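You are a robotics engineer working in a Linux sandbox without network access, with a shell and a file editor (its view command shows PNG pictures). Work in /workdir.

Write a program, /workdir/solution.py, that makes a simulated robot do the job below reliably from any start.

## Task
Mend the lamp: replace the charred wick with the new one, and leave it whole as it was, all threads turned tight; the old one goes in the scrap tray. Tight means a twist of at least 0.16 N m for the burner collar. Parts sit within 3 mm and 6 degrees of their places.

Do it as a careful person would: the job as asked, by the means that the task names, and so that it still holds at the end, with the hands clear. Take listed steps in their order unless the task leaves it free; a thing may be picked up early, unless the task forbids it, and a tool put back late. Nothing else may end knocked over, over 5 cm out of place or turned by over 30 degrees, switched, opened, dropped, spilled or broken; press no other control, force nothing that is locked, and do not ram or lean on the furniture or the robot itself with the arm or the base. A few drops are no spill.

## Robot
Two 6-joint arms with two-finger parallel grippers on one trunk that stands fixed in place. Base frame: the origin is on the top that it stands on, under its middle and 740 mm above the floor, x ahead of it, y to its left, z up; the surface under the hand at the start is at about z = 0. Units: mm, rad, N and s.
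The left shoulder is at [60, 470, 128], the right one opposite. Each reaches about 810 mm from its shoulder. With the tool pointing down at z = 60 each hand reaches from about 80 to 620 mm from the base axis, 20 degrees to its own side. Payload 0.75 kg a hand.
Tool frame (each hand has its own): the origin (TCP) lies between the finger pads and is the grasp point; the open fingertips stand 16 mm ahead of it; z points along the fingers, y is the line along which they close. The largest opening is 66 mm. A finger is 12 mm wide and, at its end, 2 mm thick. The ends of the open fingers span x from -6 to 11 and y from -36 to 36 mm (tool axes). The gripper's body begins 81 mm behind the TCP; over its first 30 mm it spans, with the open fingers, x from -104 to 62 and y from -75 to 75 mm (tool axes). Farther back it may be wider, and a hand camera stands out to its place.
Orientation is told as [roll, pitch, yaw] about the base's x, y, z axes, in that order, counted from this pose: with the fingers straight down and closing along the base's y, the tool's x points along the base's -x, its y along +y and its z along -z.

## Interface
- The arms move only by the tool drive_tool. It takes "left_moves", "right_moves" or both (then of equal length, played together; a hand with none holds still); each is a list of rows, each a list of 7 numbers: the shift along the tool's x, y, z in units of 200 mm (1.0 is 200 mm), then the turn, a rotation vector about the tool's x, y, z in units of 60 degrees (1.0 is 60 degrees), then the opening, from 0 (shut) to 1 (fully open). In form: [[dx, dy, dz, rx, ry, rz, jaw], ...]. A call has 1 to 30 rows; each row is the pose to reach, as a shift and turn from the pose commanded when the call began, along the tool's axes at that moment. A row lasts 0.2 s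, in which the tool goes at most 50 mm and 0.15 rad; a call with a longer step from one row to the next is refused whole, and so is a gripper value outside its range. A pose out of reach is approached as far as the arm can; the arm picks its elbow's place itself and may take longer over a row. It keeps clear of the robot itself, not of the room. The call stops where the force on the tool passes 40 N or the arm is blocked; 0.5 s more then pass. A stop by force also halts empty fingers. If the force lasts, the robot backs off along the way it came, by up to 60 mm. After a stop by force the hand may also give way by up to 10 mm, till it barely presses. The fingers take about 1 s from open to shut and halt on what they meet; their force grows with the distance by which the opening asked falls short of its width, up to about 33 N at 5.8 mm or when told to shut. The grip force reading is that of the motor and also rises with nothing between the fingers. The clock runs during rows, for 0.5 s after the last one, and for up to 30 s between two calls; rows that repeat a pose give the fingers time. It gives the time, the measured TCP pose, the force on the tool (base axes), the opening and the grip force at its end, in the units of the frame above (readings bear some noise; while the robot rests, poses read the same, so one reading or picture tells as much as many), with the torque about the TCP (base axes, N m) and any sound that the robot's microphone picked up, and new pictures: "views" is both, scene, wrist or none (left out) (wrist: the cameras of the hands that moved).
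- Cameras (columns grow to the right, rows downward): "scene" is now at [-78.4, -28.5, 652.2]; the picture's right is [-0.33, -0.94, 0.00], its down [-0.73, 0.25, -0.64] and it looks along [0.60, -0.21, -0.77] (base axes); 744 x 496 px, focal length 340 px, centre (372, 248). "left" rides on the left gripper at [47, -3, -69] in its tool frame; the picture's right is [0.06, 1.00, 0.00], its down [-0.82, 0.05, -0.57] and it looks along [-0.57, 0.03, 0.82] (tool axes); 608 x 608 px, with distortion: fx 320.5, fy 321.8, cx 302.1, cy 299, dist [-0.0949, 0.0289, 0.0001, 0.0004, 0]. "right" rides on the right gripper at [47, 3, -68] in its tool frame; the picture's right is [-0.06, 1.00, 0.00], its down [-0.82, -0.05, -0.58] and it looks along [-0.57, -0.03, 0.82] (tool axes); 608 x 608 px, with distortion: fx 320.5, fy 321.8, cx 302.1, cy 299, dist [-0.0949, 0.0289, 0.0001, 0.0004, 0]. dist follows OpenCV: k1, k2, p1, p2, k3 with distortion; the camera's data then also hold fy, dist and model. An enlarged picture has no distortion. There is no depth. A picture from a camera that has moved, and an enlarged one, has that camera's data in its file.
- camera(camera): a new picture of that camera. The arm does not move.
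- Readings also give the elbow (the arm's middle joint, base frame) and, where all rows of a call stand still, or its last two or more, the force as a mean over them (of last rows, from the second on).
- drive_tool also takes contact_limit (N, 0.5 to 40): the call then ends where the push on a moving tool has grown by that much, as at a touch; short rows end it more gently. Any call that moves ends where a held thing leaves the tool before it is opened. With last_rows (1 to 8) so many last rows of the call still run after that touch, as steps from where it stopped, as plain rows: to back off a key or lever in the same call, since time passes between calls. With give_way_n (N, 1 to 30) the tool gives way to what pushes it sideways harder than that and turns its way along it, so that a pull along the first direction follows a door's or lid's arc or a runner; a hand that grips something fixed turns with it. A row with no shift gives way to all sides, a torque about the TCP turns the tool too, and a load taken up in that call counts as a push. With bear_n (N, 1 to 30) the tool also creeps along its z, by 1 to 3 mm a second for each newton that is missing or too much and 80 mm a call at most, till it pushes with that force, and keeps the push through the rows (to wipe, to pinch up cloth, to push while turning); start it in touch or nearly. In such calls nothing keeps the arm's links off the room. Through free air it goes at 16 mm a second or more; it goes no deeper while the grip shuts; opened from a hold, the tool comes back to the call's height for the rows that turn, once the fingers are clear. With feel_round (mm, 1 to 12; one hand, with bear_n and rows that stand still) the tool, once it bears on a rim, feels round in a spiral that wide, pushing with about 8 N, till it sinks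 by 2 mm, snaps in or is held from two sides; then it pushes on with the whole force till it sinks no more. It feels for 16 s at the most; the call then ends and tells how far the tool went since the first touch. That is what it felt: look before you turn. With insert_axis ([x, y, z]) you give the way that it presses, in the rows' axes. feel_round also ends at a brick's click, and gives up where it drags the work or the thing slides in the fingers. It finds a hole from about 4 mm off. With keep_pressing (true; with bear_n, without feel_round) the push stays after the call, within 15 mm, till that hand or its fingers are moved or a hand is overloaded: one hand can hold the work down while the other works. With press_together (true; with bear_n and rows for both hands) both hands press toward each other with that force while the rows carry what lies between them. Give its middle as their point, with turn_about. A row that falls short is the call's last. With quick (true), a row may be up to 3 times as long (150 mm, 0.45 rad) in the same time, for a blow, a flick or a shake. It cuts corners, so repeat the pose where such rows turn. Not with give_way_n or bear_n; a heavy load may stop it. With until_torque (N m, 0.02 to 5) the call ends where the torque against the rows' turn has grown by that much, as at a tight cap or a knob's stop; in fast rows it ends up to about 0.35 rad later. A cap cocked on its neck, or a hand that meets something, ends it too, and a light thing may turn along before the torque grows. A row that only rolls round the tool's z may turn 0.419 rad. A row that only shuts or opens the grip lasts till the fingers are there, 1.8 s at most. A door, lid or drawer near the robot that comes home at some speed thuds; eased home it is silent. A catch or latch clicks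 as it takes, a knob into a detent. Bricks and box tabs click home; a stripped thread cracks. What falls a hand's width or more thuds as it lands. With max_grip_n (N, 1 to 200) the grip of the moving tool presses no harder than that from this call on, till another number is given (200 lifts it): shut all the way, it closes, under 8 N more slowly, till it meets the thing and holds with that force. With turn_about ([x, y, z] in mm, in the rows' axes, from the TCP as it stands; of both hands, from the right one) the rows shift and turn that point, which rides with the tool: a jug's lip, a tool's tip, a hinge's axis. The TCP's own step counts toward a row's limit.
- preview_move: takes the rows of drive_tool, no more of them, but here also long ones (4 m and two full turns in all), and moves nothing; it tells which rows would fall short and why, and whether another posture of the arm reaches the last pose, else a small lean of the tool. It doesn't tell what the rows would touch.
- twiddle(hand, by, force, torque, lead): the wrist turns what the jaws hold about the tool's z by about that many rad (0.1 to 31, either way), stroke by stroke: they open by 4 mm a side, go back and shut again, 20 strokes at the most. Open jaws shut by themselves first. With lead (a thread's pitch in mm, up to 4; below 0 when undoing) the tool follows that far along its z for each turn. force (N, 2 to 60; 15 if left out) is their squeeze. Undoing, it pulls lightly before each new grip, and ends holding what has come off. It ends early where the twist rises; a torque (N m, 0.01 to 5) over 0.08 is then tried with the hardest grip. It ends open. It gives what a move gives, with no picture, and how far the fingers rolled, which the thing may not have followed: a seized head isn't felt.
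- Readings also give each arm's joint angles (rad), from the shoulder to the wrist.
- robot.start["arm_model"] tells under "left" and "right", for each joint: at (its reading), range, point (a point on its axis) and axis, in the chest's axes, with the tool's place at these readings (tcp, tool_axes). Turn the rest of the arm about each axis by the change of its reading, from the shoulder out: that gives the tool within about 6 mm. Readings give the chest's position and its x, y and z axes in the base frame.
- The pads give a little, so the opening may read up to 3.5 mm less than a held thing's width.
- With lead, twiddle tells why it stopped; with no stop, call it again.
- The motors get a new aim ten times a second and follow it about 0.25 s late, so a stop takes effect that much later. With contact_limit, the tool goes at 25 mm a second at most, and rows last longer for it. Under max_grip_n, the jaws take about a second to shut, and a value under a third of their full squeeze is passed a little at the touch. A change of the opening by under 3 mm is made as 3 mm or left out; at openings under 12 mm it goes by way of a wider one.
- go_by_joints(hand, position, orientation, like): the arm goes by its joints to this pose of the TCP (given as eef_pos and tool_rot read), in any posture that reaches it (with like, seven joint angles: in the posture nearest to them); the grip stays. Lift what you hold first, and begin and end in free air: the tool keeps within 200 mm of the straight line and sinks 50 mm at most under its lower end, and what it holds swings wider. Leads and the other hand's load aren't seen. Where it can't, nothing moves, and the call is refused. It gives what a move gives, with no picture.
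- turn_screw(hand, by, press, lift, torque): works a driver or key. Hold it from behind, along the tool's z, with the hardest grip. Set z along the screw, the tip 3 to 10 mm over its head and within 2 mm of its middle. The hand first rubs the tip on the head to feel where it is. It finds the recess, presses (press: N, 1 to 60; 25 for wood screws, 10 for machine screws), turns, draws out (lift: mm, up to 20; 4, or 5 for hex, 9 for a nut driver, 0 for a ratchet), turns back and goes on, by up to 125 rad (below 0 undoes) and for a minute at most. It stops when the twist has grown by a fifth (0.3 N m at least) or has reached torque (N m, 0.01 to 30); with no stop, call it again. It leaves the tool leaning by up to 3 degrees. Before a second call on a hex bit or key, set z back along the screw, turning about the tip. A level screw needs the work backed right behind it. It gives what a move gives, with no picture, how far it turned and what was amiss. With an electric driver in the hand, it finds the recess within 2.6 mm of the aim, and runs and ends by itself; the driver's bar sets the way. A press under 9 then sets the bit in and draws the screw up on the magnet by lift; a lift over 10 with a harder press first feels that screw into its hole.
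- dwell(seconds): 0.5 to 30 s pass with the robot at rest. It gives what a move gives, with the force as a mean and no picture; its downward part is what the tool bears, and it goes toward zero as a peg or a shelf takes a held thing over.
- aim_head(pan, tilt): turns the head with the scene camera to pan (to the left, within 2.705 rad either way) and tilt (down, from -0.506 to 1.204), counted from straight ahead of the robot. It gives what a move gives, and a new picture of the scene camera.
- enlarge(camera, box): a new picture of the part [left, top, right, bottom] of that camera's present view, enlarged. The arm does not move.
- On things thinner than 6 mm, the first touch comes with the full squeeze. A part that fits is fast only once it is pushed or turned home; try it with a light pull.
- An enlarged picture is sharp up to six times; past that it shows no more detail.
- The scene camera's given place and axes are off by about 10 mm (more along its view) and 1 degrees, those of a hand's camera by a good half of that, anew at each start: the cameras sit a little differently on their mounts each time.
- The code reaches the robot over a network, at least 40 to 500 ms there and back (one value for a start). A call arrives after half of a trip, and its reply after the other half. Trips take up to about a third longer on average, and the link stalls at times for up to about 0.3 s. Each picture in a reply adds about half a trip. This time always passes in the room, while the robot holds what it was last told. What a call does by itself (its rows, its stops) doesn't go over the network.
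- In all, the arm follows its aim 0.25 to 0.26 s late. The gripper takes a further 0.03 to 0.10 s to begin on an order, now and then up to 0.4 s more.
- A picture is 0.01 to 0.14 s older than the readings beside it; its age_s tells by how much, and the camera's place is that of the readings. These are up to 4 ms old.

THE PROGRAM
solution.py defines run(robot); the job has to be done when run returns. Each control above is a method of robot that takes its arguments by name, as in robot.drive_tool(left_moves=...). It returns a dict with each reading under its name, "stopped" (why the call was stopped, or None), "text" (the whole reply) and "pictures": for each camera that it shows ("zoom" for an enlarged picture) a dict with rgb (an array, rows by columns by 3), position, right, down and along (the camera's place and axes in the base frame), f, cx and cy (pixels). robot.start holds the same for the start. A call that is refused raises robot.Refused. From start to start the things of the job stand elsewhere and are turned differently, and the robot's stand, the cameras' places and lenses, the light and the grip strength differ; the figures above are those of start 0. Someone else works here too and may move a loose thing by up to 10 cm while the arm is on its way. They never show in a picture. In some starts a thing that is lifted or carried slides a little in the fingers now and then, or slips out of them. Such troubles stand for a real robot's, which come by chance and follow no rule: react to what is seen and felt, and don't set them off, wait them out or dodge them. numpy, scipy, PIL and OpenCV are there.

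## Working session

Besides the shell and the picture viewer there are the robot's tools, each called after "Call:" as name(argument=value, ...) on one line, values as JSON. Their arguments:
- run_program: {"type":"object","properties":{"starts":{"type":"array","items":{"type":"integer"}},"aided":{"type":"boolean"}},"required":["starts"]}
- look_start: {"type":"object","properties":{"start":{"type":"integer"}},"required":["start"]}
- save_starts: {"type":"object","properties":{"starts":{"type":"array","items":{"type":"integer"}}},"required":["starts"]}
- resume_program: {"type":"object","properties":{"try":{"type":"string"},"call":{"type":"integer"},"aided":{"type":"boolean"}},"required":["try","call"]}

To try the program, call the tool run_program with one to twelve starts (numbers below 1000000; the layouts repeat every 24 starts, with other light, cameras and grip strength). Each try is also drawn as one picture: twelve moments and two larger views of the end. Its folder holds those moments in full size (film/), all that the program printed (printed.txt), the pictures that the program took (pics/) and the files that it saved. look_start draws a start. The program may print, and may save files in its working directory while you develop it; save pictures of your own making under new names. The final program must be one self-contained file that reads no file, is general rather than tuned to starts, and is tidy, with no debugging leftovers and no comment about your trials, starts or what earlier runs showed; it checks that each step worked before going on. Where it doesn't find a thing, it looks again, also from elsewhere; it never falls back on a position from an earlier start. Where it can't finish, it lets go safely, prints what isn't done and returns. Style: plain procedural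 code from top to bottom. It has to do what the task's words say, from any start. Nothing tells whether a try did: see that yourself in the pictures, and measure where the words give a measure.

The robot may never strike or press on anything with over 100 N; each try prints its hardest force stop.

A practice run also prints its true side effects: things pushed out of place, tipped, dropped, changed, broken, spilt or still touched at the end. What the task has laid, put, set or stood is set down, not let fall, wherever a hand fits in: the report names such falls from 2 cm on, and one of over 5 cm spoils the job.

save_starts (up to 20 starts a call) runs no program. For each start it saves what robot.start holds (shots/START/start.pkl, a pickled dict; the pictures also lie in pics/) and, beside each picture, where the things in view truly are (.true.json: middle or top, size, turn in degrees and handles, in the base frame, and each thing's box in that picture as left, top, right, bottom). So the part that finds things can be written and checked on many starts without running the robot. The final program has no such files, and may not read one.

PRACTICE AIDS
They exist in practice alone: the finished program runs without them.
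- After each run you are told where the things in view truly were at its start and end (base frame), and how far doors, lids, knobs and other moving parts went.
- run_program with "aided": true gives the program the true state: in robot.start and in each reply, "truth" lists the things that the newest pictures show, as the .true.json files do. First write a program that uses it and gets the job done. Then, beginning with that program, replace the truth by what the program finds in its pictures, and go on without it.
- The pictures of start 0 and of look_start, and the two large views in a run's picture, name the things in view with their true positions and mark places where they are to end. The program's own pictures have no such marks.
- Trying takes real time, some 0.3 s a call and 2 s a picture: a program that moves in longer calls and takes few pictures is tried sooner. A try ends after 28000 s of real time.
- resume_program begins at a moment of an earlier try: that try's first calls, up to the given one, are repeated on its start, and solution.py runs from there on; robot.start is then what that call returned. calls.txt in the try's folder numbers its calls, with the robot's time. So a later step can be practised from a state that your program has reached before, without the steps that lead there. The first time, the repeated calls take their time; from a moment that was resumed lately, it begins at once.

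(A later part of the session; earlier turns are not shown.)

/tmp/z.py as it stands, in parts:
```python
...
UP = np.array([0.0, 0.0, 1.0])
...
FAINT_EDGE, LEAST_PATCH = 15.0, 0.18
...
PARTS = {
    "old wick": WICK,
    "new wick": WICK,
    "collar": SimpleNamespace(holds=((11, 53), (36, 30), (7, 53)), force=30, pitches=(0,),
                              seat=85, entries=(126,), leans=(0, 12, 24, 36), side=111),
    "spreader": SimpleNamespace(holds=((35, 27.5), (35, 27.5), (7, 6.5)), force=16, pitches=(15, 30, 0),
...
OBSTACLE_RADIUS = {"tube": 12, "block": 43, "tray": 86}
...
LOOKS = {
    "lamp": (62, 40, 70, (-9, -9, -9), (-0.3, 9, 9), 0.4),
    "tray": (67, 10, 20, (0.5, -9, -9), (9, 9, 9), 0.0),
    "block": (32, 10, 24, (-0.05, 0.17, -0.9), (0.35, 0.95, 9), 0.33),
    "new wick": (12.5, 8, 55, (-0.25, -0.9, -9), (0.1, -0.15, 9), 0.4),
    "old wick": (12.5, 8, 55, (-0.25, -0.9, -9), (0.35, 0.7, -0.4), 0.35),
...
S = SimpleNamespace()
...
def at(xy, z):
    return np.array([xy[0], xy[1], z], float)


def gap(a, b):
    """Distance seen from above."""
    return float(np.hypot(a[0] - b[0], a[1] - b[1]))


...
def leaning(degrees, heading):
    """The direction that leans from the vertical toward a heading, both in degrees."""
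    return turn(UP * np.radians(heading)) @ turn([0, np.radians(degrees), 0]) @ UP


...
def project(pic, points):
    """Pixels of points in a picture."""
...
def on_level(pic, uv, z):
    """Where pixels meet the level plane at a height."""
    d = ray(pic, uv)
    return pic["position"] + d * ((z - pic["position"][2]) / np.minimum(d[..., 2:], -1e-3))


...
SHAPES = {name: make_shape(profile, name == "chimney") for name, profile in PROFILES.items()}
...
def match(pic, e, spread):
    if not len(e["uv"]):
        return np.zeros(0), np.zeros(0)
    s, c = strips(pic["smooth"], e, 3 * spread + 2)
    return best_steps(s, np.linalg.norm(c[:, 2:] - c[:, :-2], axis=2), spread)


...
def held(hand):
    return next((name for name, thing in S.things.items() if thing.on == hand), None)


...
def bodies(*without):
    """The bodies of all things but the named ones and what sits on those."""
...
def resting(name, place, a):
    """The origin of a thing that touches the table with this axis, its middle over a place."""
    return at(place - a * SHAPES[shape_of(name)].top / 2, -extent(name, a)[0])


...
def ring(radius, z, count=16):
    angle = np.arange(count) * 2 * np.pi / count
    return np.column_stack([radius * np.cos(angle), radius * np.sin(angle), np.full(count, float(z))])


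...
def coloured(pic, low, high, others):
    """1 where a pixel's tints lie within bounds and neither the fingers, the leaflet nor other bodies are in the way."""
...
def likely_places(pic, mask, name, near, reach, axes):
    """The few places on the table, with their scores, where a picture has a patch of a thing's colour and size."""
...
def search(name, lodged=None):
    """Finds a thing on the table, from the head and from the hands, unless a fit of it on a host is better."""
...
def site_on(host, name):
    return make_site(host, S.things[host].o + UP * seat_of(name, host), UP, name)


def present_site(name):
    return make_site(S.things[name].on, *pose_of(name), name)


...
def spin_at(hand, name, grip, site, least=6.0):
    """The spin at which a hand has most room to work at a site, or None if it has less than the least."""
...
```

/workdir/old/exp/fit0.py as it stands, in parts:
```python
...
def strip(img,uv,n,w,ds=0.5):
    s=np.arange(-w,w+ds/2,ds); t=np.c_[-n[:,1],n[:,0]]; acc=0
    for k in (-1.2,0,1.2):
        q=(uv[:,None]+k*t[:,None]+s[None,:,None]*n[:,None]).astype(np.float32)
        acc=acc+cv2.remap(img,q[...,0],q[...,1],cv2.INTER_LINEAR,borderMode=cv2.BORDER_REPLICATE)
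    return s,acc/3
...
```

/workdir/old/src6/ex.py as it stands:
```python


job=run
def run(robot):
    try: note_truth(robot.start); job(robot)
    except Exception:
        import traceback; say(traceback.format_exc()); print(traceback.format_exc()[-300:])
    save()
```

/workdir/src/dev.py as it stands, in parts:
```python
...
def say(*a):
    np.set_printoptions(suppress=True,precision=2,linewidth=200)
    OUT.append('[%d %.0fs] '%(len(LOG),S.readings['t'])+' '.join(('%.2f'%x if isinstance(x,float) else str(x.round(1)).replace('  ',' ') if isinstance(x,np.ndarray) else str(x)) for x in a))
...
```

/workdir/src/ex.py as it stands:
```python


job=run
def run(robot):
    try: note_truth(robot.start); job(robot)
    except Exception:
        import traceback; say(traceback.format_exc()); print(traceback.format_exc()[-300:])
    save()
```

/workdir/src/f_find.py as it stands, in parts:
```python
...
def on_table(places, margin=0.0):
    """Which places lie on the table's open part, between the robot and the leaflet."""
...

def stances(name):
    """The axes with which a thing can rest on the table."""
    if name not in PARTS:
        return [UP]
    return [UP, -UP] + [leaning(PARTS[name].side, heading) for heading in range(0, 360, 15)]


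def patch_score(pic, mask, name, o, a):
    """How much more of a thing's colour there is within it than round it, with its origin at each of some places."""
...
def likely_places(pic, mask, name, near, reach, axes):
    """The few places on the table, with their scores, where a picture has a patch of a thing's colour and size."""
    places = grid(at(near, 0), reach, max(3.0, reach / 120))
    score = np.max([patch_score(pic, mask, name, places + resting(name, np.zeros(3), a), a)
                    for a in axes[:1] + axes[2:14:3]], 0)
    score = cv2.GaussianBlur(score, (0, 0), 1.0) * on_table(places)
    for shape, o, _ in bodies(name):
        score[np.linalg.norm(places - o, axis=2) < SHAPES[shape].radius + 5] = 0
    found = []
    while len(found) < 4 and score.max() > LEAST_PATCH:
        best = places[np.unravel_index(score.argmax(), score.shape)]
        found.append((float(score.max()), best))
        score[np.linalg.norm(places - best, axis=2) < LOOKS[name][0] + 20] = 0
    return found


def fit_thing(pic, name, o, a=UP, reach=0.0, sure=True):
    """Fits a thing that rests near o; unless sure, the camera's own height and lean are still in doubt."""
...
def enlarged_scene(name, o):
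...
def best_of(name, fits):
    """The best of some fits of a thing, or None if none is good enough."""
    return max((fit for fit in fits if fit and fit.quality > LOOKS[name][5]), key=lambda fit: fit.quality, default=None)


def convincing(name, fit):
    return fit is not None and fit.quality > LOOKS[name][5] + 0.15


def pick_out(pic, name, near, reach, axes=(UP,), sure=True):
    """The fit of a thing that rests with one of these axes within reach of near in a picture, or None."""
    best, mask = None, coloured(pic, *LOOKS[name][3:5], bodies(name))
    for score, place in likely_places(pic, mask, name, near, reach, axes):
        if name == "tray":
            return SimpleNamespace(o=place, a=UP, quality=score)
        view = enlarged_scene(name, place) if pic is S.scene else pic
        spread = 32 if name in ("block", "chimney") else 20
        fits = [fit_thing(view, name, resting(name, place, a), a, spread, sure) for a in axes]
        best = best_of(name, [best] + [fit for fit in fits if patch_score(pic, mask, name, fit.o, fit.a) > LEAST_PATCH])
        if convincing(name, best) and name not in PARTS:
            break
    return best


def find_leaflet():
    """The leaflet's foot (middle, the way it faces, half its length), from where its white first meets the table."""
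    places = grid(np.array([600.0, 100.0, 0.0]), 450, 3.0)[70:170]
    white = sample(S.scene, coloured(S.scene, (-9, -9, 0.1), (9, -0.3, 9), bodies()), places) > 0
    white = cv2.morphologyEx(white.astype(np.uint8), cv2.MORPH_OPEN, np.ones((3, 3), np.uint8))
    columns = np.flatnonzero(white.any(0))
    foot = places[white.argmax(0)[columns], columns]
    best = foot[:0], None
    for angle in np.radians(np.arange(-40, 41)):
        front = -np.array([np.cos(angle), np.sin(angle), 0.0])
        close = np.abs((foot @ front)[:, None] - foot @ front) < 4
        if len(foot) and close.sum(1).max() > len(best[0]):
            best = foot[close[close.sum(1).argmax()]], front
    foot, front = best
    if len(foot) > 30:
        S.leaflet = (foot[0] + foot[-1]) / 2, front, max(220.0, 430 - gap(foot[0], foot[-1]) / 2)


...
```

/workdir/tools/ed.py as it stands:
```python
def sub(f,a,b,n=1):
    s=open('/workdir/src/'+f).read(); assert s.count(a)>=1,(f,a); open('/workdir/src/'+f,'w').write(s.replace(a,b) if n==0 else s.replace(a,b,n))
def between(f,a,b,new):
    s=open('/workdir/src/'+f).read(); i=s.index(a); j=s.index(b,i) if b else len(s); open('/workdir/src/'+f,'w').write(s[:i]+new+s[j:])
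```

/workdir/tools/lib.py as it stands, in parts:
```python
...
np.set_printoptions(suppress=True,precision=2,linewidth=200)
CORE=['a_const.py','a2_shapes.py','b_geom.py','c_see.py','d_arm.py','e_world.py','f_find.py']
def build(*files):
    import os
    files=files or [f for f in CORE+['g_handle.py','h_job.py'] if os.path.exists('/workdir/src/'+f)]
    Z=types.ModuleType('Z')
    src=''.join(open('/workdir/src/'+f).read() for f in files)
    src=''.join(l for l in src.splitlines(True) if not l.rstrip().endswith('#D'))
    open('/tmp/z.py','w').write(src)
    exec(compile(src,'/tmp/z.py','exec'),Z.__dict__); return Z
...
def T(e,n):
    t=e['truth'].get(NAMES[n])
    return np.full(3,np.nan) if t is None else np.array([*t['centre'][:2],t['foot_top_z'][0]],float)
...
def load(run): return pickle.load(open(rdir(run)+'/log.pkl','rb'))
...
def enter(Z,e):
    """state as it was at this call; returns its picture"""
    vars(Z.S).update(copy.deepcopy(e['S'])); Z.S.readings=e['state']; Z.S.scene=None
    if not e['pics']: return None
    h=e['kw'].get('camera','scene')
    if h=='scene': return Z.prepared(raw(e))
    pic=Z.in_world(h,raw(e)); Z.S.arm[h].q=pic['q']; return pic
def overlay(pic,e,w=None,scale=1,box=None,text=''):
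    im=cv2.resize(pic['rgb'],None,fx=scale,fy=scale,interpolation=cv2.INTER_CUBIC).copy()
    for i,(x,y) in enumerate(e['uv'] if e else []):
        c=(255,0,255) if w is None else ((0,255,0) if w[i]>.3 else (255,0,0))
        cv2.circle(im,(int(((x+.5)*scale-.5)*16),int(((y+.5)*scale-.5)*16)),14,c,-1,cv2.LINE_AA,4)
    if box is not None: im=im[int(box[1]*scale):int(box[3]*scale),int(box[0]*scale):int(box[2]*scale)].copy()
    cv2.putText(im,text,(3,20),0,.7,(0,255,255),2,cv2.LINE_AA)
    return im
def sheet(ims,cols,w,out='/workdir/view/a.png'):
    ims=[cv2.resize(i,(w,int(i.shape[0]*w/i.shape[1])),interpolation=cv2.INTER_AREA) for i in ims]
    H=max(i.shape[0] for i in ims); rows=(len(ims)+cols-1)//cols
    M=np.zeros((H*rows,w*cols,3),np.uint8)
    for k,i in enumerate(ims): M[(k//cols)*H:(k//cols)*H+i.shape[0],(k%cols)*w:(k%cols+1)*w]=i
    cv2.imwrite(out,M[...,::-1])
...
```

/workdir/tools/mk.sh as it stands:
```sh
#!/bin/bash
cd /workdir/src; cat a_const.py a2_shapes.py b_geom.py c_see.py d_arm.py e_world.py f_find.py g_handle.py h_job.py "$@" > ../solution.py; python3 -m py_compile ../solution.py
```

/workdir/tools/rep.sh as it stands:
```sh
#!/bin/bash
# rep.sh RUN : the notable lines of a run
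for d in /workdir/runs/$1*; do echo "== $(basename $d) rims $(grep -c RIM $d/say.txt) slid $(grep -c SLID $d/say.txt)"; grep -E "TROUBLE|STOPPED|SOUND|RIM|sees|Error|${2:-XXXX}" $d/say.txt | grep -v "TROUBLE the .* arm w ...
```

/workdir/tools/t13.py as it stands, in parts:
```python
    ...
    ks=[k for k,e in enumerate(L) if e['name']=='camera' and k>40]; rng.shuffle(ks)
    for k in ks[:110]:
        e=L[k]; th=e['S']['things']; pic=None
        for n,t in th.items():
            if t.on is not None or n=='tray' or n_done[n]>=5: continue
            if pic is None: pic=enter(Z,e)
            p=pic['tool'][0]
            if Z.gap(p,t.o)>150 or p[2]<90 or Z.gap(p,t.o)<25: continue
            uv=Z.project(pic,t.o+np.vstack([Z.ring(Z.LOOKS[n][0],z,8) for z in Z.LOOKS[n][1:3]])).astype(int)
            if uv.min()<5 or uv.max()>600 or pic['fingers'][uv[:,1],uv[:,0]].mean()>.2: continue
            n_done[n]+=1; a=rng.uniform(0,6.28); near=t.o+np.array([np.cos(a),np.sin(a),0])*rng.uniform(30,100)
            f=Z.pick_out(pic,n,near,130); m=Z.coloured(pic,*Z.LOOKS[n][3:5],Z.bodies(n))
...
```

```bash
cd /workdir/tools; sed -i 's/ or Z.gap(p,t.o)<25: continue/: continue/; s/ks\[:110\]/ks[:200]/; s/Z.gap(p,t.o)>150 or p\[2\]<90/Z.gap(p,t.o)>200 or p[2]<60/; s/n_done\[n\]>=5/n_done[n]>=4/; s/            n_done\[n\]+=1; /            if Z.fit_thing(pic,n,t.o).quality<Z.LOOKS[n][5]+.08: continue\n            n_done[n]+=1; /' t13.py; (python3 t13.py 028 0 > /tmp/o0 2>&1 & python3 t13.py 028 1 > /tmp/o1 2>&1; wait); cat /tmp/o0 /tmp/o1
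```

```text
lamp {'hit': 24} q [0.59 0.7 ] ps [0.44 0.5  0.58]
block {'miss': 8, 'hit': 16} q [0.51 0.58] ps [0.   0.07 0.29]
old wick {'hit': 5} q [0.5  0.58] ps [0.48 0.5  0.5 ]
chimney {'hit': 21, 'miss': 1} q [0.19 0.36] ps [0.33 0.39 0.52]
gallery {'hit': 16} q [0.59 0.63] ps [0.58 0.77 0.94]
collar {'hit': 15} q [0.6  0.64] ps [0.46 0.67 0.81]
new wick {'hit': 11, 'miss': 5} q [0.55 0.69] ps [0.08 0.17 0.4 ]
028_start58:123 block miss ps 0.02 q 0.61
028_start58:553 block miss ps 0.02 q 0.60
028_start60:100 block miss ps 0.40 q 0.51
028_start60:609 chimney miss ps 0.52 q 0.27
028_start65:457 block miss ps 0.02 q 0.69
028_start65:101 block miss ps 0.29 q 0.44
028_start65:425 block miss ps 0.00 q 0.76
028_start67:285 block miss ps 0.10 q 0.81
028_start67:440 block miss ps 0.00 q 0.77
028_start67:242 new wick miss ps 0.21 q 0.69
028_start67:56 new wick miss ps 0.12 q 0.67
028_start67:184 new wick miss ps 0.17 q 0.71
028_start67:157 new wick miss ps 0.17 q 0.72
028_start70:321 new wick miss ps 0.08 q 0.77
lamp {'hit': 24} q [0.64 0.71] ps [0.4  0.47 0.52]
block {'miss': 3, 'hit': 21} q [0.43 0.61] ps [0.1  0.26 0.33]
collar {'hit': 14} q [0.59 0.66] ps [0.25 0.37 0.77]
gallery {'hit': 16} q [0.58 0.69] ps [0.6  0.73 0.97]
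chimney {'hit': 20, 'miss': 2} q [0.21 0.39] ps [0.42 0.44 0.52]
new wick {'hit': 13} q [0.65 0.67] ps [0.4  0.55 0.56]
old wick {'hit': 2} q [0.63 0.66] ps [0.46 0.47 0.48]
028_start59:427 block miss ps 0.15 q 0.64
028_start59:461 block miss ps 0.10 q 0.72
028_start64:247 block miss ps 0.10 q 0.70
028_start64:585 chimney miss ps 0.56 q 0.31
028_start64:643 chimney miss ps 0.60 q 0.30
```

```bash
cd /workdir/tools; cat > /tmp/d2.py <<'EOF'
from lib import *
Z=build(); ims=[]
for run,k,n in (('028_start67',242,'new wick'),('028_start70',321,'new wick'),('028_start65',425,'block'),('028_start64',585,'chimney')):
    L=load(run); pic=enter(Z,L[k-1]); o=Z.S.things[n].o
    m=Z.coloured(pic,*Z.LOOKS[n][3:5],Z.bodies(n))
    r,b,t=Z.LOOKS[n][:3]; pts=o+np.vstack([Z.ring(.5*r,z,8) for z in np.linspace(b,t,3)]); uv=Z.project(pic,pts).astype(int)
    print(run,n,np.percentile(pic['tint'][uv[:,1],uv[:,0]],[10,50,90],axis=0).T.round(2).tolist(),Z.likely_places(pic,m,n,o,100,[Z.UP]))
    im=pic['rgb'].copy(); im[m>0]=im[m>0]*.5+np.array([127,0,127]); ims.append(im)
sheet(ims,4,480)
EOF
PYTHONPATH=$PYTHONPATH:. python3 /tmp/d2.py | cut -c1-300
```

```text
028_start67 new wick [[-0.04, 0.01, 0.13], [-0.09, 0.14, 0.67], [-1.5, -0.48, -0.15]] [(0.3539316654205322, array([ 71.38, -42.55,   0.  ])), (0.32651782035827637, array([68.38, -9.55,  0.  ])), (0.3050024211406708, array([65.38, 26.45,  0.  ]))]
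028_start70 new wick [[-0.02, -0.0, 0.02], [0.08, 0.15, 0.56], [-1.67, -0.65, -0.48]] []
028_start65 block [[-0.13, 0.02, 0.12], [-0.37, 0.15, 0.72], [-1.03, -0.23, 0.02]] []
028_start64 chimney [[-0.16, -0.15, -0.1], [-0.37, -0.35, -0.26], [0.01, 0.09, 0.15]] [(0.5709778070449829, array([355.85, 499.92,   0.  ])), (0.31190046668052673, array([400.85, 505.92,   0.  ])), (0.2964175045490265, array([433.85, 538.92,   0.  ])), (0.28742271661758423, array([442.85, 487.92,   
```

View /workdir/view/a.png

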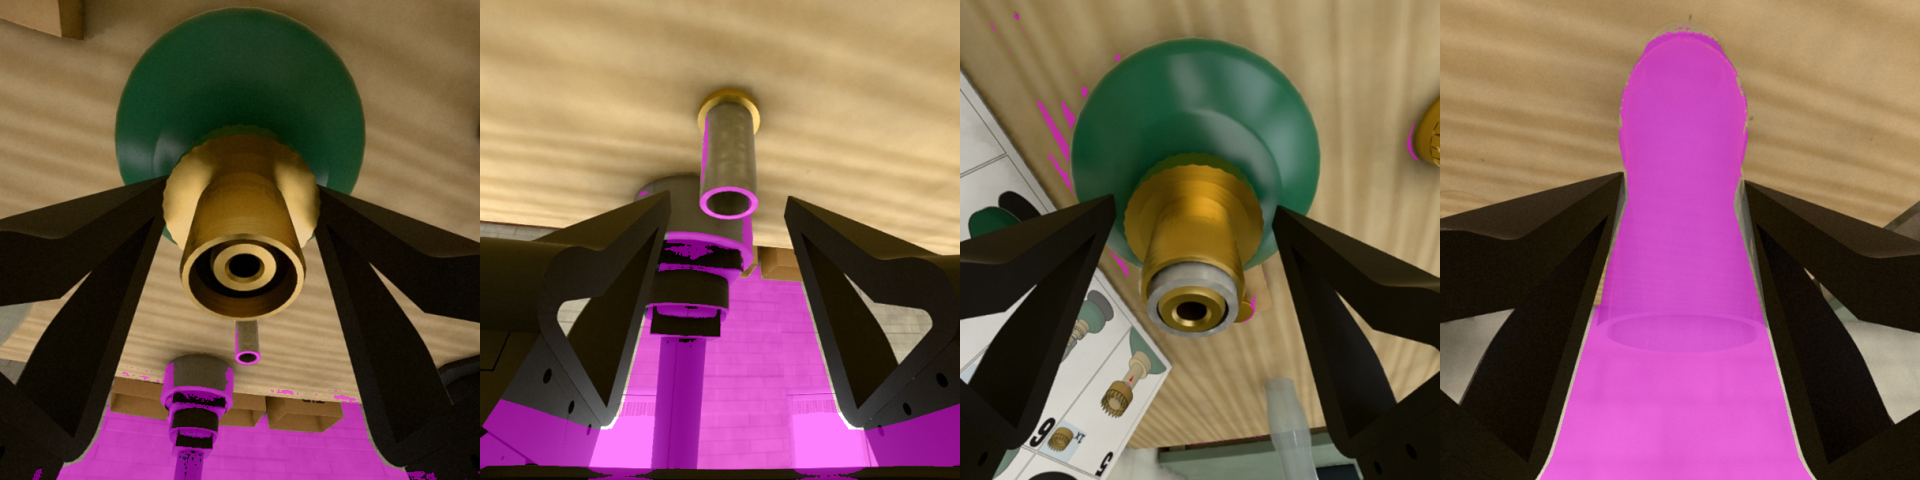

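```bash
cd /workdir/tools; cat > /tmp/e3.py <<'EOF'
from ed import *
between('f_find.py','def pick_out(','def find_leaflet','''def pick_out(pic, name, near, reach, axes=(UP,), sure=True):
    """The fit of a thing that rests with one of these axes within reach of near in a picture, or None.

    Colour tells where to try; a part in the shade may have none, so at last its outline is tried alone.
    """
    best, mask = None, coloured(pic, *LOOKS[name][3:5], bodies(name))
    for score, place in likely_places(pic, mask, name, near, reach, axes):
        if name == "tray":
            return SimpleNamespace(o=place, a=UP, quality=score)
        view = enlarged_scene(name, place) if pic is S.scene else pic
        spread = 32 if name in ("block", "chimney") else 20
        fits = [fit_thing(view, name, resting(name, place, a), a, spread, sure) for a in axes]
        best = best_of(name, [best] + [fit for fit in fits if patch_score(pic, mask, name, fit.o, fit.a) > LEAST_PATCH])
        if convincing(name, best) and name not in PARTS:
            break
    if name in PARTS and pic is not S.scene and not convincing(name, best):
        for shift in [np.zeros(3), *ring(min(reach, 130) * 0.55, 0, 6)]:
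            fit = fit_thing(pic, name, resting(name, near + shift, axes[0]), axes[0], 45)
            if convincing(name, fit) and vacant(fit.o, name):
                best = best_of(name, [best, fit])
    return best


''')
sub('f_find.py','''    score = cv2.GaussianBlur(score, (0, 0), 1.0) * on_table(places)
    for shape, o, _ in bodies(name):
        score[np.linalg.norm(places - o, axis=2) < SHAPES[shape].radius + 5] = 0
''','''    score = cv2.GaussianBlur(score, (0, 0), 1.0) * vacant(places, name)
''')
sub('f_find.py','''def stances(name):''','''def vacant(places, name):
    """Which places on the table no thing but this one takes up."""
    ok = on_table(places)
    for shape, o, _ in bodies(name):
        ok = ok & (np.linalg.norm(places - o, axis=-1) > SHAPES[shape].radius + 5)
    return ok


def stances(name):''')
EOF
PYTHONPATH=$PYTHONPATH:. python3 /tmp/e3.py; cat > t14.py <<'EOF'
"""t14.py RUN: false finds of parts that are not there"""
from lib import *
import collections
Z=build(); rng=np.random.default_rng(0); R=collections.defaultdict(list); bad=[]
for d in sorted(glob.glob('/workdir/runs/%s*'%sys.argv[1]))[int(sys.argv[2])::2]:
    L=pickle.load(open(d+'/log.pkl','rb'))
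    ks=[k for k,e in enumerate(L) if e['name']=='camera' and k>10 and ('approach' in e['chain'] or 'calibrate<' in e['chain'] or 'let_go' in e['chain']) and 'lamp' in e['S']['things']]; rng.shuffle(ks)
    for k in ks[:8]:
        e=L[k]; pic=enter(Z,e); near=Z.at(Z.on_level(pic,np.array([302.,200]),0),0)
        for n in Z.PARTS:
            if n not in Z.S.things or Z.S.things[n].on is not None or Z.gap(Z.S.things[n].o,near)<250: continue
            f=Z.pick_out(pic,n,near,130); R[n].append(f is not None)
            if f: bad.append('%s:%d %s q %.2f %s'%(d.split('/')[-1],k+1,n,f.quality,f.o))
print({n:(sum(v),len(v)) for n,v in R.items()}); print('\n'.join(bad[:25]))
EOF
(python3 t13.py 028 0 > /tmp/o0 2>&1 & python3 t14.py 028 1 > /tmp/o1 2>&1;  python3 t14.py 028 0 >> /tmp/o1 2>&1; wait); grep -v block /tmp/o0; cat /tmp/o1
```

```text
lamp {'hit': 24} q [0.59 0.7 ] ps [0.44 0.5  0.58]
old wick {'hit': 5} q [0.5  0.58] ps [0.48 0.5  0.5 ]
chimney {'hit': 21, 'miss': 1} q [0.19 0.36] ps [0.33 0.39 0.52]
gallery {'hit': 16} q [0.59 0.63] ps [0.58 0.77 0.94]
collar {'hit': 15} q [0.6  0.64] ps [0.46 0.67 0.81]
new wick {'hit': 16} q [0.56 0.69] ps [0.08 0.17 0.4 ]
028_start60:609 chimney miss ps 0.52 q 0.27
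{'chimney': (2, 31), 'gallery': (4, 19), 'new wick': (0, 12), 'collar': (1, 11)}
028_start59:345 gallery q 0.50 [352.98  92.51   0.01]
028_start59:312 chimney q 0.71 [336.29  15.06  -0.01]
028_start61:94 gallery q 0.63 [410.29 -10.38  -0.01]
028_start64:273 collar q 0.79 [ 343.36 -124.26    0.1 ]
028_start64:273 gallery q 0.74 [ 346.62 -112.27   -0.27]
028_start64:273 chimney q 0.20 [366.58  26.45   0.63]
028_start86:96 gallery q 0.64 [415.97 170.82   0.01]
{'gallery': (3, 11), 'chimney': (3, 28), 'new wick': (0, 11), 'collar': (1, 7)}
028_start60:337 chimney q 0.18 [ 363.15 -121.33    0.19]
028_start63:533 gallery q 0.82 [446.42 -44.06  -0.  ]
028_start63:294 gallery q 0.51 [330.43 -61.51  -0.44]
028_start63:294 chimney q 0.31 [323.97 -15.66   0.78]
028_start63:307 chimney q 0.19 [326.59 -38.71  -0.23]
028_start65:290 collar q 0.59 [ 347.8  -208.65    0.02]
028_start65:290 gallery q 0.61 [ 367.39 -193.34    0.01]
```

```bash
cd /workdir/tools; cat > /tmp/e4.py <<'EOF'
from ed import *
sub('f_find.py','''    if name in PARTS and pic is not S.scene and not convincing(name, best):
        for shift in [np.zeros(3), *ring(min(reach, 130) * 0.55, 0, 6)]:
            fit = fit_thing(pic, name, resting(name, near + shift, axes[0]), axes[0], 45)
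            if convincing(name, fit) and vacant(fit.o, name):''','''    if name == "new wick" and pic is not S.scene and not convincing(name, best):
        for shift in [np.zeros(3), *ring(min(reach, 130) * 0.55, 0, 6)]:
            fit = fit_thing(pic, name, resting(name, near + shift, axes[0]), axes[0], 45)
            if convincing(name, fit) and len(fit.weights) > 90 and vacant(fit.o, name):''')
sub('f_find.py','a part in the shade may have none, so at last its outline is tried alone.','the white wick takes on the table\'s in the shade, so its outline is also tried alone.')
EOF
PYTHONPATH=$PYTHONPATH:. python3 /tmp/e4.py; (python3 t13.py 028 0 > /tmp/o0 2>&1 & python3 t14.py 028 1 > /tmp/o1 2>&1;  python3 t14.py 028 0 >> /tmp/o1 2>&1; wait); grep wick /tmp/o0; cat /tmp/o1
```

```text
old wick {'hit': 5} q [0.5  0.58] ps [0.48 0.5  0.5 ]
new wick {'hit': 16} q [0.56 0.69] ps [0.08 0.17 0.4 ]
{'chimney': (1, 31), 'gallery': (0, 19), 'new wick': (0, 12), 'collar': (0, 11)}
028_start64:273 chimney q 0.20 [366.58  26.45   0.63]
{'gallery': (0, 11), 'chimney': (3, 28), 'new wick': (0, 11), 'collar': (0, 7)}
028_start60:337 chimney q 0.18 [ 363.15 -121.33    0.19]
028_start63:294 chimney q 0.31 [323.97 -15.66   0.78]
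028_start63:307 chimney q 0.19 [326.59 -38.71  -0.23]
```

```bash
cd /workdir/tools; cat > /tmp/mv.py <<'EOF'
import re,glob,numpy as np
for f in sorted(glob.glob('/workdir/runs/0[12][0-9]*/say.txt')):
    for l in open(f):
        m=re.match(r'\[.*?\] find (\w+) (new wick|old wick|\w+) ([\d.]+) \[(.*?)\]',l)
        if m and np.hypot(*[float(x) for x in m[4].split()][:2])>22 and not re.search('02[5-7]_',f): print(f.split('/')[3],l[:120].strip())
        if re.match(r'\[.*?\] find .* None None',l) and not re.search('02[5-7]_',f): print(f.split('/')[3],l[:100].strip())
EOF
python3 /tmp/mv.py | head -30
cat > ../src/x6.py <<'EOF'


import sys as _sys
SHIFTED=set(); _approach=approach; RNG=[None]
def approach(hand,name,grip,host):
    if RNG[0] is None: RNG[0]=np.random.default_rng(int(1000*abs(S.things['lamp'].o[0]))%9973)
    key=(name,host,bool(held(hand)))
    if key not in SHIFTED and (host!='lamp' or RNG[0].random()<.25):
        t=S.things[host]; old=t.o
        for _ in range(30):
            t.o=old+leaning(90,RNG[0].uniform(0,360))*RNG[0].uniform(50,100)*[1,1,0]
            site=site_on(host,name) if held(hand) else present_site(name)
            if on_table(t.o,60) and all(gap(t.o,o)>OBSTACLE_RADIUS.get(s,SHAPES[s].radius)+LOOKS[host][0]+10 for s,o,_ in bodies(host,held(hand))) and spin_at(hand,name,grip,site) is not None:
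                say('SHIFT',host,t.o-old); break
        else: t.o=old
    SHIFTED.add(key)
    return _approach(hand,name,grip,host)
EOF
./mk.sh dev.py ex.py x6.py
```

```text
014_start25 [18 31s] find left lamp None None None None true [238  98   0] y-91 t0
014_start25 [23 42s] find left lamp None None None None true [238  98   0] y-91 t0
014_start25 [28 54s] find left lamp None None None None true [238  98   0] y-91 t0
014_start25 [33 65s] find left lamp None None None None true [238  98   0] y-91 t0
014_start25 [38 77s] find left lamp None None None None true [238  98   0] y-91 t0
016_start25 [217 333s] find right tray 1.09 [ 2. 44. 0.] 0.00 [ 357. -166.  0.] true [ 349 -234    0] y-94 t0
016_start25 [229 348s] find right old wick None None None None true [ 358 -132   -8] y165 t94
018_start28 [233 394s] find left lamp 0.62 [ 7.8 -23.3 -0.8] [333.1 107.3 -0.3] true [326  99   0] y-72 t0
021_start36 [91 170s] find left block None None None None true [400 270   0] y-90 t0
021_start36 [96 181s] find left block None None None None true [400 270   0] y-90 t0
021_start36 [230 372s] find left lamp None None None None true [207 104   0] y-132 t0
021_start37 [298 498s] find right new wick 0.68 [ 61.2 -40.5  0. ] [ 399.8 -110.5  0. ] 0.46 true [ 399 -111    0] y-103 t0
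021_start38 [100 214s] find left block None None None None true [350 220   0] y-90 t0
021_start38 [105 227s] find left block None None None None true [350 220   0] y-90 t0
021_start38 [110 240s] find left block None None None None true [350 220   0] y-90 t0
021_start38 [115 252s] find left block None None None None true [350 220   0] y-90 t0
021_start38 [120 265s] find left block None None None None true [350 220   0] y-90 t0
021_start40 [279 438s] find left new wick 0.68 [ 7.8 82.1 1. ] [480. 205.7  1. ] 0.46 true [476 187   0] y34 t0
028_start58 [369 570s] find left collar 0.63 [-50.5 -10.2  0.8] [430.3 490.1 -1.1] 0.26 true [437 499   0] y80 t0
028_start64 [98 186s] find left block 0.57 [25.7 9.4 0.4] [399.8 260.7  0.4] 0.04 true [400 270   0] y-90 t0
028_start68 [353 587s] find left new wick 0.69 [63. 12.5 -0.2] [ 442.9 -107.1  0.5] 0.18 true [446 -83   0] y-23 t0
028_start68 [379 652s] find right new wick None None None None true [446 -83   0] y-23 t0
028_start68 [396 705s] find right new wick None None None None true [446 -83   0] y-23 t0
028_start68 [425 790s] find right new wick None None None None true [446 -83   0] y-23 t0
028_start86 [94 195s] find left block 0.67 [24.3 8.  0.3] [363.9 215.1  0.3] 0.04 true [350 220   0] y-90 t0
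```

Call:
run_program(starts=[69,71,72], aided=true)

```text
start 69: the program ran to its end; ended at 1180 s after 660 calls; force stops 0; side effects: none; picture: runs/029_start69/film.png
truly, at the start (base frame, mm): oil lamp base middle [421.0, 137.0, 71.0], turned -109.0 degrees; new wick middle [257.0, 102.0, 28.0], turned 145.0 degrees; flame spreader middle [421.0, 137.0, 142.0], turned -109.0 degrees; chimney gallery middle [421.0, 137.0, 111.0], turned -109.0 degrees; glass chimney middle [421.0, 137.0, 178.0], turned -109.0 degrees; burner collar middle [421.0, 137.0, 108.0], turned -109.0 degrees; charred wick middle [421.0, 137.0, 113.0], turned -109.0 degrees; scrap tray top [166.0, -41.0, 4.0], turned -49.0 degrees; spreader block middle [400.0, 270.0, 12.0], turned -90.0 degrees; scrap tray middle [166.0, -41.0, 15.0], turned -49.0 degrees; lamp leaflet middle [643.0, 115.0, 133.0], turned -90.0 degrees
truly, at the end (base frame, mm): oil lamp base middle [420.0, 137.0, 71.0], turned -109.0 degrees; new wick middle [421.0, 138.0, 113.0], turned 165.0 degrees; flame spreader middle [421.0, 137.0, 142.0], turned -109.0 degrees; chimney gallery middle [420.0, 137.0, 111.0], turned -109.0 degrees; glass chimney middle [421.0, 138.0, 178.0], turned -109.0 degrees; burner collar middle [420.0, 137.0, 108.0], turned -48.0 degrees; charred wick middle [172.0, -38.0, 32.0], turned -145.0 degrees; scrap tray top [166.0, -41.0, 4.0], turned -49.0 degrees; spreader block middle [400.0, 270.0, 12.0], turned -90.0 degrees
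The lamp has its new wick and is whole again; the charred wick is in the scrap tray.

start 71: the program ran to its end; ended at 1108 s after 752 calls; force stops 0; side effects: none; picture: runs/029_start71/film.png
truly, at the start (base frame, mm): oil lamp base middle [432.0, 144.0, 71.0], turned -98.0 degrees; new wick middle [290.0, 130.0, 28.0], turned 126.0 degrees; flame spreader middle [432.0, 144.0, 142.0], turned -98.0 degrees; chimney gallery middle [432.0, 144.0, 111.0], turned -98.0 degrees; glass chimney middle [432.0, 144.0, 178.0], turned -98.0 degrees; burner collar middle [432.0, 144.0, 108.0], turned -98.0 degrees; charred wick middle [432.0, 144.0, 113.0], turned -98.0 degrees; scrap tray top [433.0, -150.0, 4.0], turned -90.0 degrees; spreader block middle [400.0, 270.0, 12.0], turned -90.0 degrees; lamp leaflet middle [649.0, 158.0, 133.0], turned -83.0 degrees
truly, at the end (base frame, mm): oil lamp base middle [432.0, 144.0, 71.0], turned -98.0 degrees; new wick middle [431.0, 144.0, 113.0], turned 81.0 degrees; flame spreader middle [431.0, 144.0, 142.0], turned -67.0 degrees; chimney gallery middle [431.0, 144.0, 111.0], turned -98.0 degrees; glass chimney middle [431.0, 145.0, 178.0], turned -98.0 degrees; burner collar middle [432.0, 144.0, 108.0], turned -26.0 degrees; charred wick middle [462.0, -179.0, 32.0], turned -156.0 degrees; scrap tray top [433.0, -150.0, 4.0], turned -90.0 degrees; spreader block middle [398.0, 270.0, 12.0], turned -90.0 degrees
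The lamp has its new wick and is whole again; the charred wick is in the scrap tray.

start 72: the program ran to its end; ended at 1317 s after 797 calls; force stops 0; side effects: none; picture: runs/029_start72/film.png
truly, at the start (base frame, mm): oil lamp base middle [338.0, 31.0, 71.0], turned -83.0 degrees; new wick middle [381.0, -114.0, 28.0], turned 149.0 degrees; flame spreader middle [338.0, 31.0, 142.0], turned -83.0 degrees; chimney gallery middle [338.0, 31.0, 111.0], turned -84.0 degrees; glass chimney middle [338.0, 31.0, 178.0], turned -84.0 degrees; burner collar middle [338.0, 31.0, 108.0], turned -83.0 degrees; charred wick middle [338.0, 31.0, 113.0], turned -83.0 degrees; scrap tray top [282.0, -198.0, 4.0], turned -94.0 degrees; scrap tray middle [282.0, -198.0, 15.0], turned -94.0 degrees; spreader block middle [400.0, 220.0, 12.0], turned -90.0 degrees; lamp leaflet middle [596.0, -1.0, 133.0], turned -99.0 degrees
truly, at the end (base frame, mm): oil lamp base middle [338.0, 32.0, 71.0], turned -84.0 degrees; new wick middle [338.0, 31.0, 113.0], turned -169.0 degrees; flame spreader middle [338.0, 32.0, 142.0], turned -52.0 degrees; chimney gallery middle [338.0, 32.0, 111.0], turned -83.0 degrees; glass chimney middle [338.0, 32.0, 178.0], turned -84.0 degrees; burner collar middle [338.0, 32.0, 108.0], turned 2.0 degrees; charred wick middle [304.0, -166.0, 32.0], turned -92.0 degrees; scrap tray top [282.0, -198.0, 4.0], turned -94.0 degrees; spreader block middle [394.0, 222.0, 12.0], turned -90.0 degrees; scrap tray middle [282.0, -198.0, 15.0], turned -94.0 degrees
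The lamp has its new wick and is whole again; the charred wick is in the scrap tray.
```

```bash
cd /workdir/tools; for d in ../runs/029*; do echo == $d; grep -E -A2 "SHIFT" $d/say.txt | grep -v "^--" | grep -E "SHIFT|None None|tray" | cut -c1-130; done; ./rep.sh 029 | cut -c1-150; grep -E "PUT spreader|find left block" ../runs/029_start72/say.txt | cut -c1-150
```

```text
== ../runs/029_start69
[94 204s] SHIFT block [-68.2 17.6  0. ]
[96 210s] find left block None None None None true [400 270   0] y-90 t0
[127 260s] SHIFT lamp [-43.1 -31.1  0. ]
[282 516s] SHIFT tray [-19.5 52.4  0. ]
[284 523s] tray 19 7 23 9
[284 523s] find left tray None None None None true [166 -41   0] y-49 t0
[304 566s] SHIFT new wick [-17.8 78.8  0. ]
[318 594s] SHIFT lamp [-51.4  2.9  0. ]
[356 655s] SHIFT collar [-40.3 -31.  0. ]
[516 922s] SHIFT block [45.6 34.4 0. ]
[528 946s] SHIFT lamp [-94.8 28.1  0. ]
[552 987s] SHIFT gallery [-31.1 79.  0. ]
[604 1077s] SHIFT chimney [ 38.1 -69.8  0. ]
== ../runs/029_start71
[27 40s] SHIFT lamp [ 47.9 -19.3  0. ]
[29 45s] find left lamp None None None None true [432 144   0] y-98 t0
[105 187s] SHIFT block [37.8 59.4 0. ]
[346 523s] SHIFT old wick [-27.9 63.  0. ]
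[361 553s] SHIFT tray [ 28.7 -52.4  0. ]
[363 558s] tray 0 18 19 15
[363 558s] find right tray 1.00 [ 4. 24. 0.] [ 466. -161.7  0. ] 0.00 true [ 433 -150    0] y-90 t0
[381 585s] SHIFT new wick [-61.8 -27.5  0. ]
[430 660s] SHIFT collar [-20.6 47.1  0. ]
[601 888s] SHIFT block [-53.7 12.7  0. ]
[603 893s] find left block None None None None true [399 270   0] y-90 t0
[618 916s] SHIFT lamp [-66.4 -1.5  0. ]
[646 954s] SHIFT gallery [50.4 -4.1 0. ]
[658 974s] SHIFT lamp [-84.5 -36.3  0. ]
[704 1034s] SHIFT chimney [-57.9 -18.5  0. ]
== ../runs/029_start72
[103 188s] SHIFT block [-1.2 50.7 0. ]
[382 611s] SHIFT tray [-4.4 77.2 0. ]
[384 616s] tray 2 43 14 29
[384 616s] find right tray 1.00 [ 4. -28.  0.] [ 306.3 -154.1  0. ] 0.00 true [ 282 -198    0] y-94 t0
[400 644s] SHIFT new wick [45.8 38.7 0. ]
[446 715s] SHIFT collar [ 68.2 -66.3  0. ]
[449 725s] find left collar None None None None true [392 502   0] y86 t0
[631 1010s] SHIFT spreader [-55.2 -30.1  0. ]
[673 1076s] SHIFT gallery [-93.1 -14.  0. ]
[727 1159s] SHIFT chimney [ 76.9 -50.4  0. ]
[729 1163s] find left chimney None None None None true [109 143   0] y-107 t0
== 029_start69 rims 1 slid 8
[99 216s] head sees block 0.77 [418.2 272.  0. ] 0.02 -143.66 true [400 270   0] y-90 t0
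[286 533s] head sees tray 0.73 [185. -35.  0.] 0.00 0.00 true [166 -41   0] y-49 t0
[381 705s] RIM collar 126 [-0.5 0.5 0. ] [ 1. -0.8 2.9]
== 029_start71 rims 0 slid 9
[32 51s] head sees lamp 0.68 [424.4 164.4  6.2] 1.49 -52.74 true [432 144   0] y-98 t0
[133 223s] TROUBLE the spreader bears on something -6 mm above its place
[144 234s] head sees block None None None None true [400 270   0] y-90 t0
[144 234s] hand sees block [463.6 349.4  0. ] None None None None None true [400 270   0] y-90 t0
[144 234s] hand sees block [544.2 165.2  0.1] None None None None None true [400 270   0] y-90 t0
[144 234s] hand sees block [494.2 295.2  0.1] None None None None None true [400 270   0] y-90 t0
[152 250s] hand sees block [494.2 35.2  0.1] right None None None None true [400 270   0] y-90 t0
[152 250s] hand sees block [344.2 285.2  0.1] None None None None None true [400 270   0] y-90 t0
[154 253s] hand sees block [344.2 45.2  0.1] right None None None None true [400 270   0] y-90 t0
[156 256s] hand sees block [274.2 165.2  0.1] right 0.85 [389. 290.7 -0. ] 0.00 64.43 true [400 270   0] y-90 t0
[606 898s] head sees block 0.59 [398.8 295.4  0.1] 0.03 -48.54 true [399 270   0] y-90 t0
== 029_start72 rims 0 slid 8
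[131 228s] TROUBLE the spreader bears on something -3 mm above its place
[167 273s] TROUBLE the spreader bears on something -5 mm above its place
[189 304s] TROUBLE the spreader bears on something 4 mm above its place
[449 725s] TROUBLE the collar is not where it was
[458 738s] head sees collar 0.61 [414.1 509.7  0.8] 0.18 152.89 true [392 502   0] y86 t0
[460 754s] hand sees collar [414. 509.7 23.8] left 0.64 [400.7 502.1 -1.8] 0.33 -52.02 true [392 502   0] y86 t0
[729 1163s] TROUBLE the chimney is not where it was
[738 1175s] head sees chimney 0.47 [123.3 142.6  0.8] 0.49 107.45 true [109 143   0] y-107 t0
[740 1193s] hand sees chimney [123.1 143.3 75.8] left 0.32 [122.1 135.2  1.6] 0.38 38.09 true [110 142   0] y-108 t1
[742 1208s] hand sees chimney [197.3 88.8  0. ] left 0.54 [120.7 140.1 -0.4] 0.24 -38.98 true [109 143   0] y-108 t0
[105 193s] find left block 0.69 [-11.8 -53.6  0.4] [409.9 219.8  0.4] 0.05 true [400 220   0] y-90 t0
[107 198s] find left block 0.60 [ 0.1 -0.9 0.4] [410.1 218.9  0.8] 0.04 true [400 220   0] y-90 t0
[137 235s] find left block 0.67 [-2.2 0.2 0.4] [406.3 220.  2.3] 0.04 true [397 220   0] y-90 t0
[213 344s] PUT spreader None true [471 361 -13] y-65 t76 true [338  31   0] y-83 t0
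[672 1074s] PUT spreader lamp true [338  32 123] y-52 t0 true [338  32   0] y-84 t0
```

```bash
cd /workdir/tools; awk -F'[][ ]' '$2>=100 && $2<=133' ../runs/029_start72/say.txt | cut -c1-165 | sed 's/Tz.*//'; echo; awk -F'[][ ]' '$2>=105 && $2<=134' ../runs/029_start71/say.txt | grep -E "find|host|TROU" | cut -c1-165 | head
```

```text
[101 184s] took spreader w 27.50 [ 9.9 -0. 41.5] tight [ 0.2 -0.3 -0.4] 0.2 q 0.73 loose [ 0.4 -0.5 -0.6] 0.7 q 0.74 0.74 true [338  32 123] y-84 t1
[103 188s] load spreader q 0.71/0.74 [-1.5 -0.1 0.5] 2.3 SLID w 26.90 [351.6 29.8 162.3] true [339  30 161] y-84 t3
[103 188s] SHIFT block [-1.2 50.7 0. ]
[105 193s] find left block 0.69 [-11.8 -53.6  0.4] [409.9 219.8  0.4] 0.05 true [400 220   0] y-90 t0
[107 198s] find left block 0.60 [ 0.1 -0.9 0.4] [410.1 218.9  0.8] 0.04 true [400 220   0] y-90 t0
[108 198s] load spreader q 0.69/0.74 [-0.1 -0.1 0.3] 0.2  w 26.90 [408.5 222.  43. ] true [397 223  44] y-62 t1
[110 201s] host 0.64 [-0.3 -0.1 0.4] 0.04
[110 201s] load spreader q 0.69/0.74 [-0. -0.1 0.2] 0.2  w 26.90 [409.5 217.9 36.5] true [399 219  37] y-63 t1
[110 201s] steer spreader 34.00 miss [-0.2 -0.9 1.3] [408.8 218.6 78.9] F [-0.2 0.9 0.2] 
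[112 203s] host 0.61 [-0.7 0.6 0.2] 0.01
[112 203s] load spreader q 0.68/0.74 [ 0.1 -0.1 0.2] 0.3  w 26.90 [409.8 219.3 31.1] true [399 221  32] y-62 t1
[112 203s] steer spreader 28.50 miss [ 0.7 -0.2 1.1] [409. 219.7 73.5] F [ 1.5 -0.5 0.1] 
[114 206s] host 0.59 [0.1 0.1 0.1] 0.01
[114 206s] load spreader q 0.68/0.74 [ 0.2 -0.1 0.1] 0.5  w 26.90 [408.3 219.7 29.4] true [397 221  30] y-63 t1
[114 206s] steer spreader 28.50 miss [-0.9 0.1 -0.7] [407.6 220.1 71.7] F [-2.  2.4 -2.4] 
[116 208s] host 0.61 [-0.3 0.1 0.2] 0.01
[116 208s] load spreader q 0.68/0.74 [ 0.1 -0.1 0.2] 0.3  w 26.90 [409.2 219.  31. ] true [398 220  32] y-63 t1
[116 208s] steer spreader 28.50 miss [ 0.3 -0.6 0.7] [408.5 219.6 73.4] F [ 5.2 -5. -0.5] 
[118 211s] host 0.46 [-0.2 0.1 0.1] 0.00
[118 211s] load spreader q 0.67/0.74 [ 0.1 -0.2 0.1] 0.4  w 26.90 [409.2 220.  23.7] true [398 221  24] y-63 t1
[118 211s] steer spreader 21.00 miss [0.6 0.2 0.8] [408.4 220.4 66.1] F [-3.2 2.2 -0.4] 
[120 214s] host None None None
[120 214s] load spreader q 0.65/0.74 [-0.2 -0.  0.3] 0.3  w 26.90 [409. 219.5 13.7] true [398 221  14] y-62 t1
[120 214s] steer spreader 11.00 miss [ 0.4 -0.3 0.8] [408.3 220.  56.1] F [-0.4 0.5 -1.6] 
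[122 216s] host None None None
[122 216s] load spreader q 0.63/0.74 [-0.3 -0.  0.4] 0.3  w 26.90 [408.3 219.4 10.1] true [397 221  11] y-63 t1
[122 216s] steer spreader 8.00 miss [-0.2 -0.3 0.2] [407.6 220.  52.5] F [ 3.5 -2.3 -1.6] 
[124 219s] host None None None
[124 219s] load spreader q 0.63/0.74 [-0.1 -0.  0.3] 0.1  w 26.90 [408.6 219.2  8.7] true [398 221   9] y-62 t1
[124 219s] steer spreader 6.00 miss [ 0. -0.6 0.8] [407.8 219.6 51.1] F [ 2.9 -2.1 -0.9] 
[126 221s] host None None None
[126 221s] load spreader q 0.61/0.74 [0. 0. 0.2] 0.1  w 26.90 [408.6 218.7  6.4] true [398 221   7] y-62 t1
[126 221s] steer spreader 4.00 miss [ 0. -1.  0.5] [407.8 219.3 48.8] F [ 4.8 -3.9 0.2] 
[128 224s] host None None None
[128 224s] load spreader q 0.64/0.74 [0.1 0.1 0.1] 0.2  w 27.50 [407.9 219.8  5.3] true [397 222   6] y-63 t0
[128 224s] steer spreader 2.00 miss [-0.7 0.1 1.4] [407.1 220.3 47.7] F [-2.2 1.4 1. ] 
[130 226s] host None None None
[130 226s] load spreader q 0.64/0.74 [ 0.6 0.1 -0.4] 0.8  w 27.50 [409. 218.6  5. ] true [398 220   6] y-62 t0
[130 226s] steer spreader 0.00 miss [ 0.4 -1.2 3.1] [408. 219.3 47.3] F [-2.5 2.5 1. ] 
[131 228s] TROUBLE the spreader bears on something -3 mm above its place
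[133 229s] load spreader q 0.65/0.74 [ 0.5 0.1 -0.3] 0.7  w 27.50 [408.2 217.9  5.1] true [398 220   6] y-62 t0

[107 192s] find left block 0.46 [14.8 -2.9 -0.1] [452.2 351.  -0.1] 0.00 true [400 270   0] y-90 t0
[109 195s] find left block 0.52 [11.5 -1.6 -0. ] [463.6 349.4 -0.1] 0.00 true [400 270   0] y-90 t0
[112 198s] host None None None
[114 200s] host None None None
[116 202s] host None None None
[118 205s] host None None None
[120 207s] host None None None
[122 210s] host None None None
[124 212s] host None None None
[126 215s] host None None None
```

```bash
cd /workdir/tools; cat > /tmp/d4.py <<'EOF'
from lib import *
Z=build(); ims=[]
for run,k in (('029_start71',107),('029_start71',109),('029_start69',96),('029_start72',118)):
    L=load(run); pic=enter(Z,L[k-1]); o=L[k]['S']['things']['block'].o
    f=Z.fit_thing(pic,'block',o); print(f.quality,len(f.weights)); ims.append(overlay(pic,f.edges,f.weights))
sheet(ims,4,480)
EOF
PYTHONPATH=$PYTHONPATH:. python3 /tmp/d4.py; for d in ../runs/028*; do grep -E "find \w+ block" $d/say.txt | sed -E 's/.*block ([0-9.]+) \[.*\] \[ *[-0-9.]+ +[-0-9.]+ +([-0-9.]+) *\].*true.*/\1@\2/' | tr '\n' ' '; echo; done
```

```text
0.4286356476679929 12
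0.5166050842263296 13
0.002752716290268778 24
0.4572103205405539 14
0.64@0.4 0.62@0.3 0.64@-0.1 0.62@0.1 0.63@0.4 0.65@0.4 
0.54@0.5 0.63@-0.3 0.66@-0.8 0.67@-0.6 0.67@-0.4 0.67@-0.5 
0.51@0.4 0.61@1.7 0.61@1.7 0.59@1.9 0.59@2.2 
0.51@0.4 0.65@1.3 0.66@1.1 0.66@1.2 0.69@1.4 
0.56@0.4 0.62@0.5 0.63@0.3 0.62@0.3 0.65@0.7 0.61@0.7 0.62@0.6 
0.57@0.4 0.46@0.8 0.65@1.2 0.66@1.1 0.64@1.2 0.65@1.7 0.65@1.8 
0.63@0.4 0.64@0.4 0.63@0.4 0.62@0.4 0.62@0.9 0.61@0.9 
0.55@0.2 0.67@0.2 0.66@-0. 0.66@0. 0.67@0.3 
0.57@0.4 0.66@0.4 0.67@-0.1 0.66@-0.2 0.65@0.2 
0.59@0.4 0.61@0.3 0.62@0.2 0.63@0.3 0.60@0.5 
0.69@0.3 0.64@-0.6 0.66@-1.1 0.65@-1.1 0.66@-0.9 0.66@-0.9 0.65@-1. 
0.67@0.3 0.63@0.7 0.62@0.7 0.65@0.5 0.64@0.7 0.62@1. 
```

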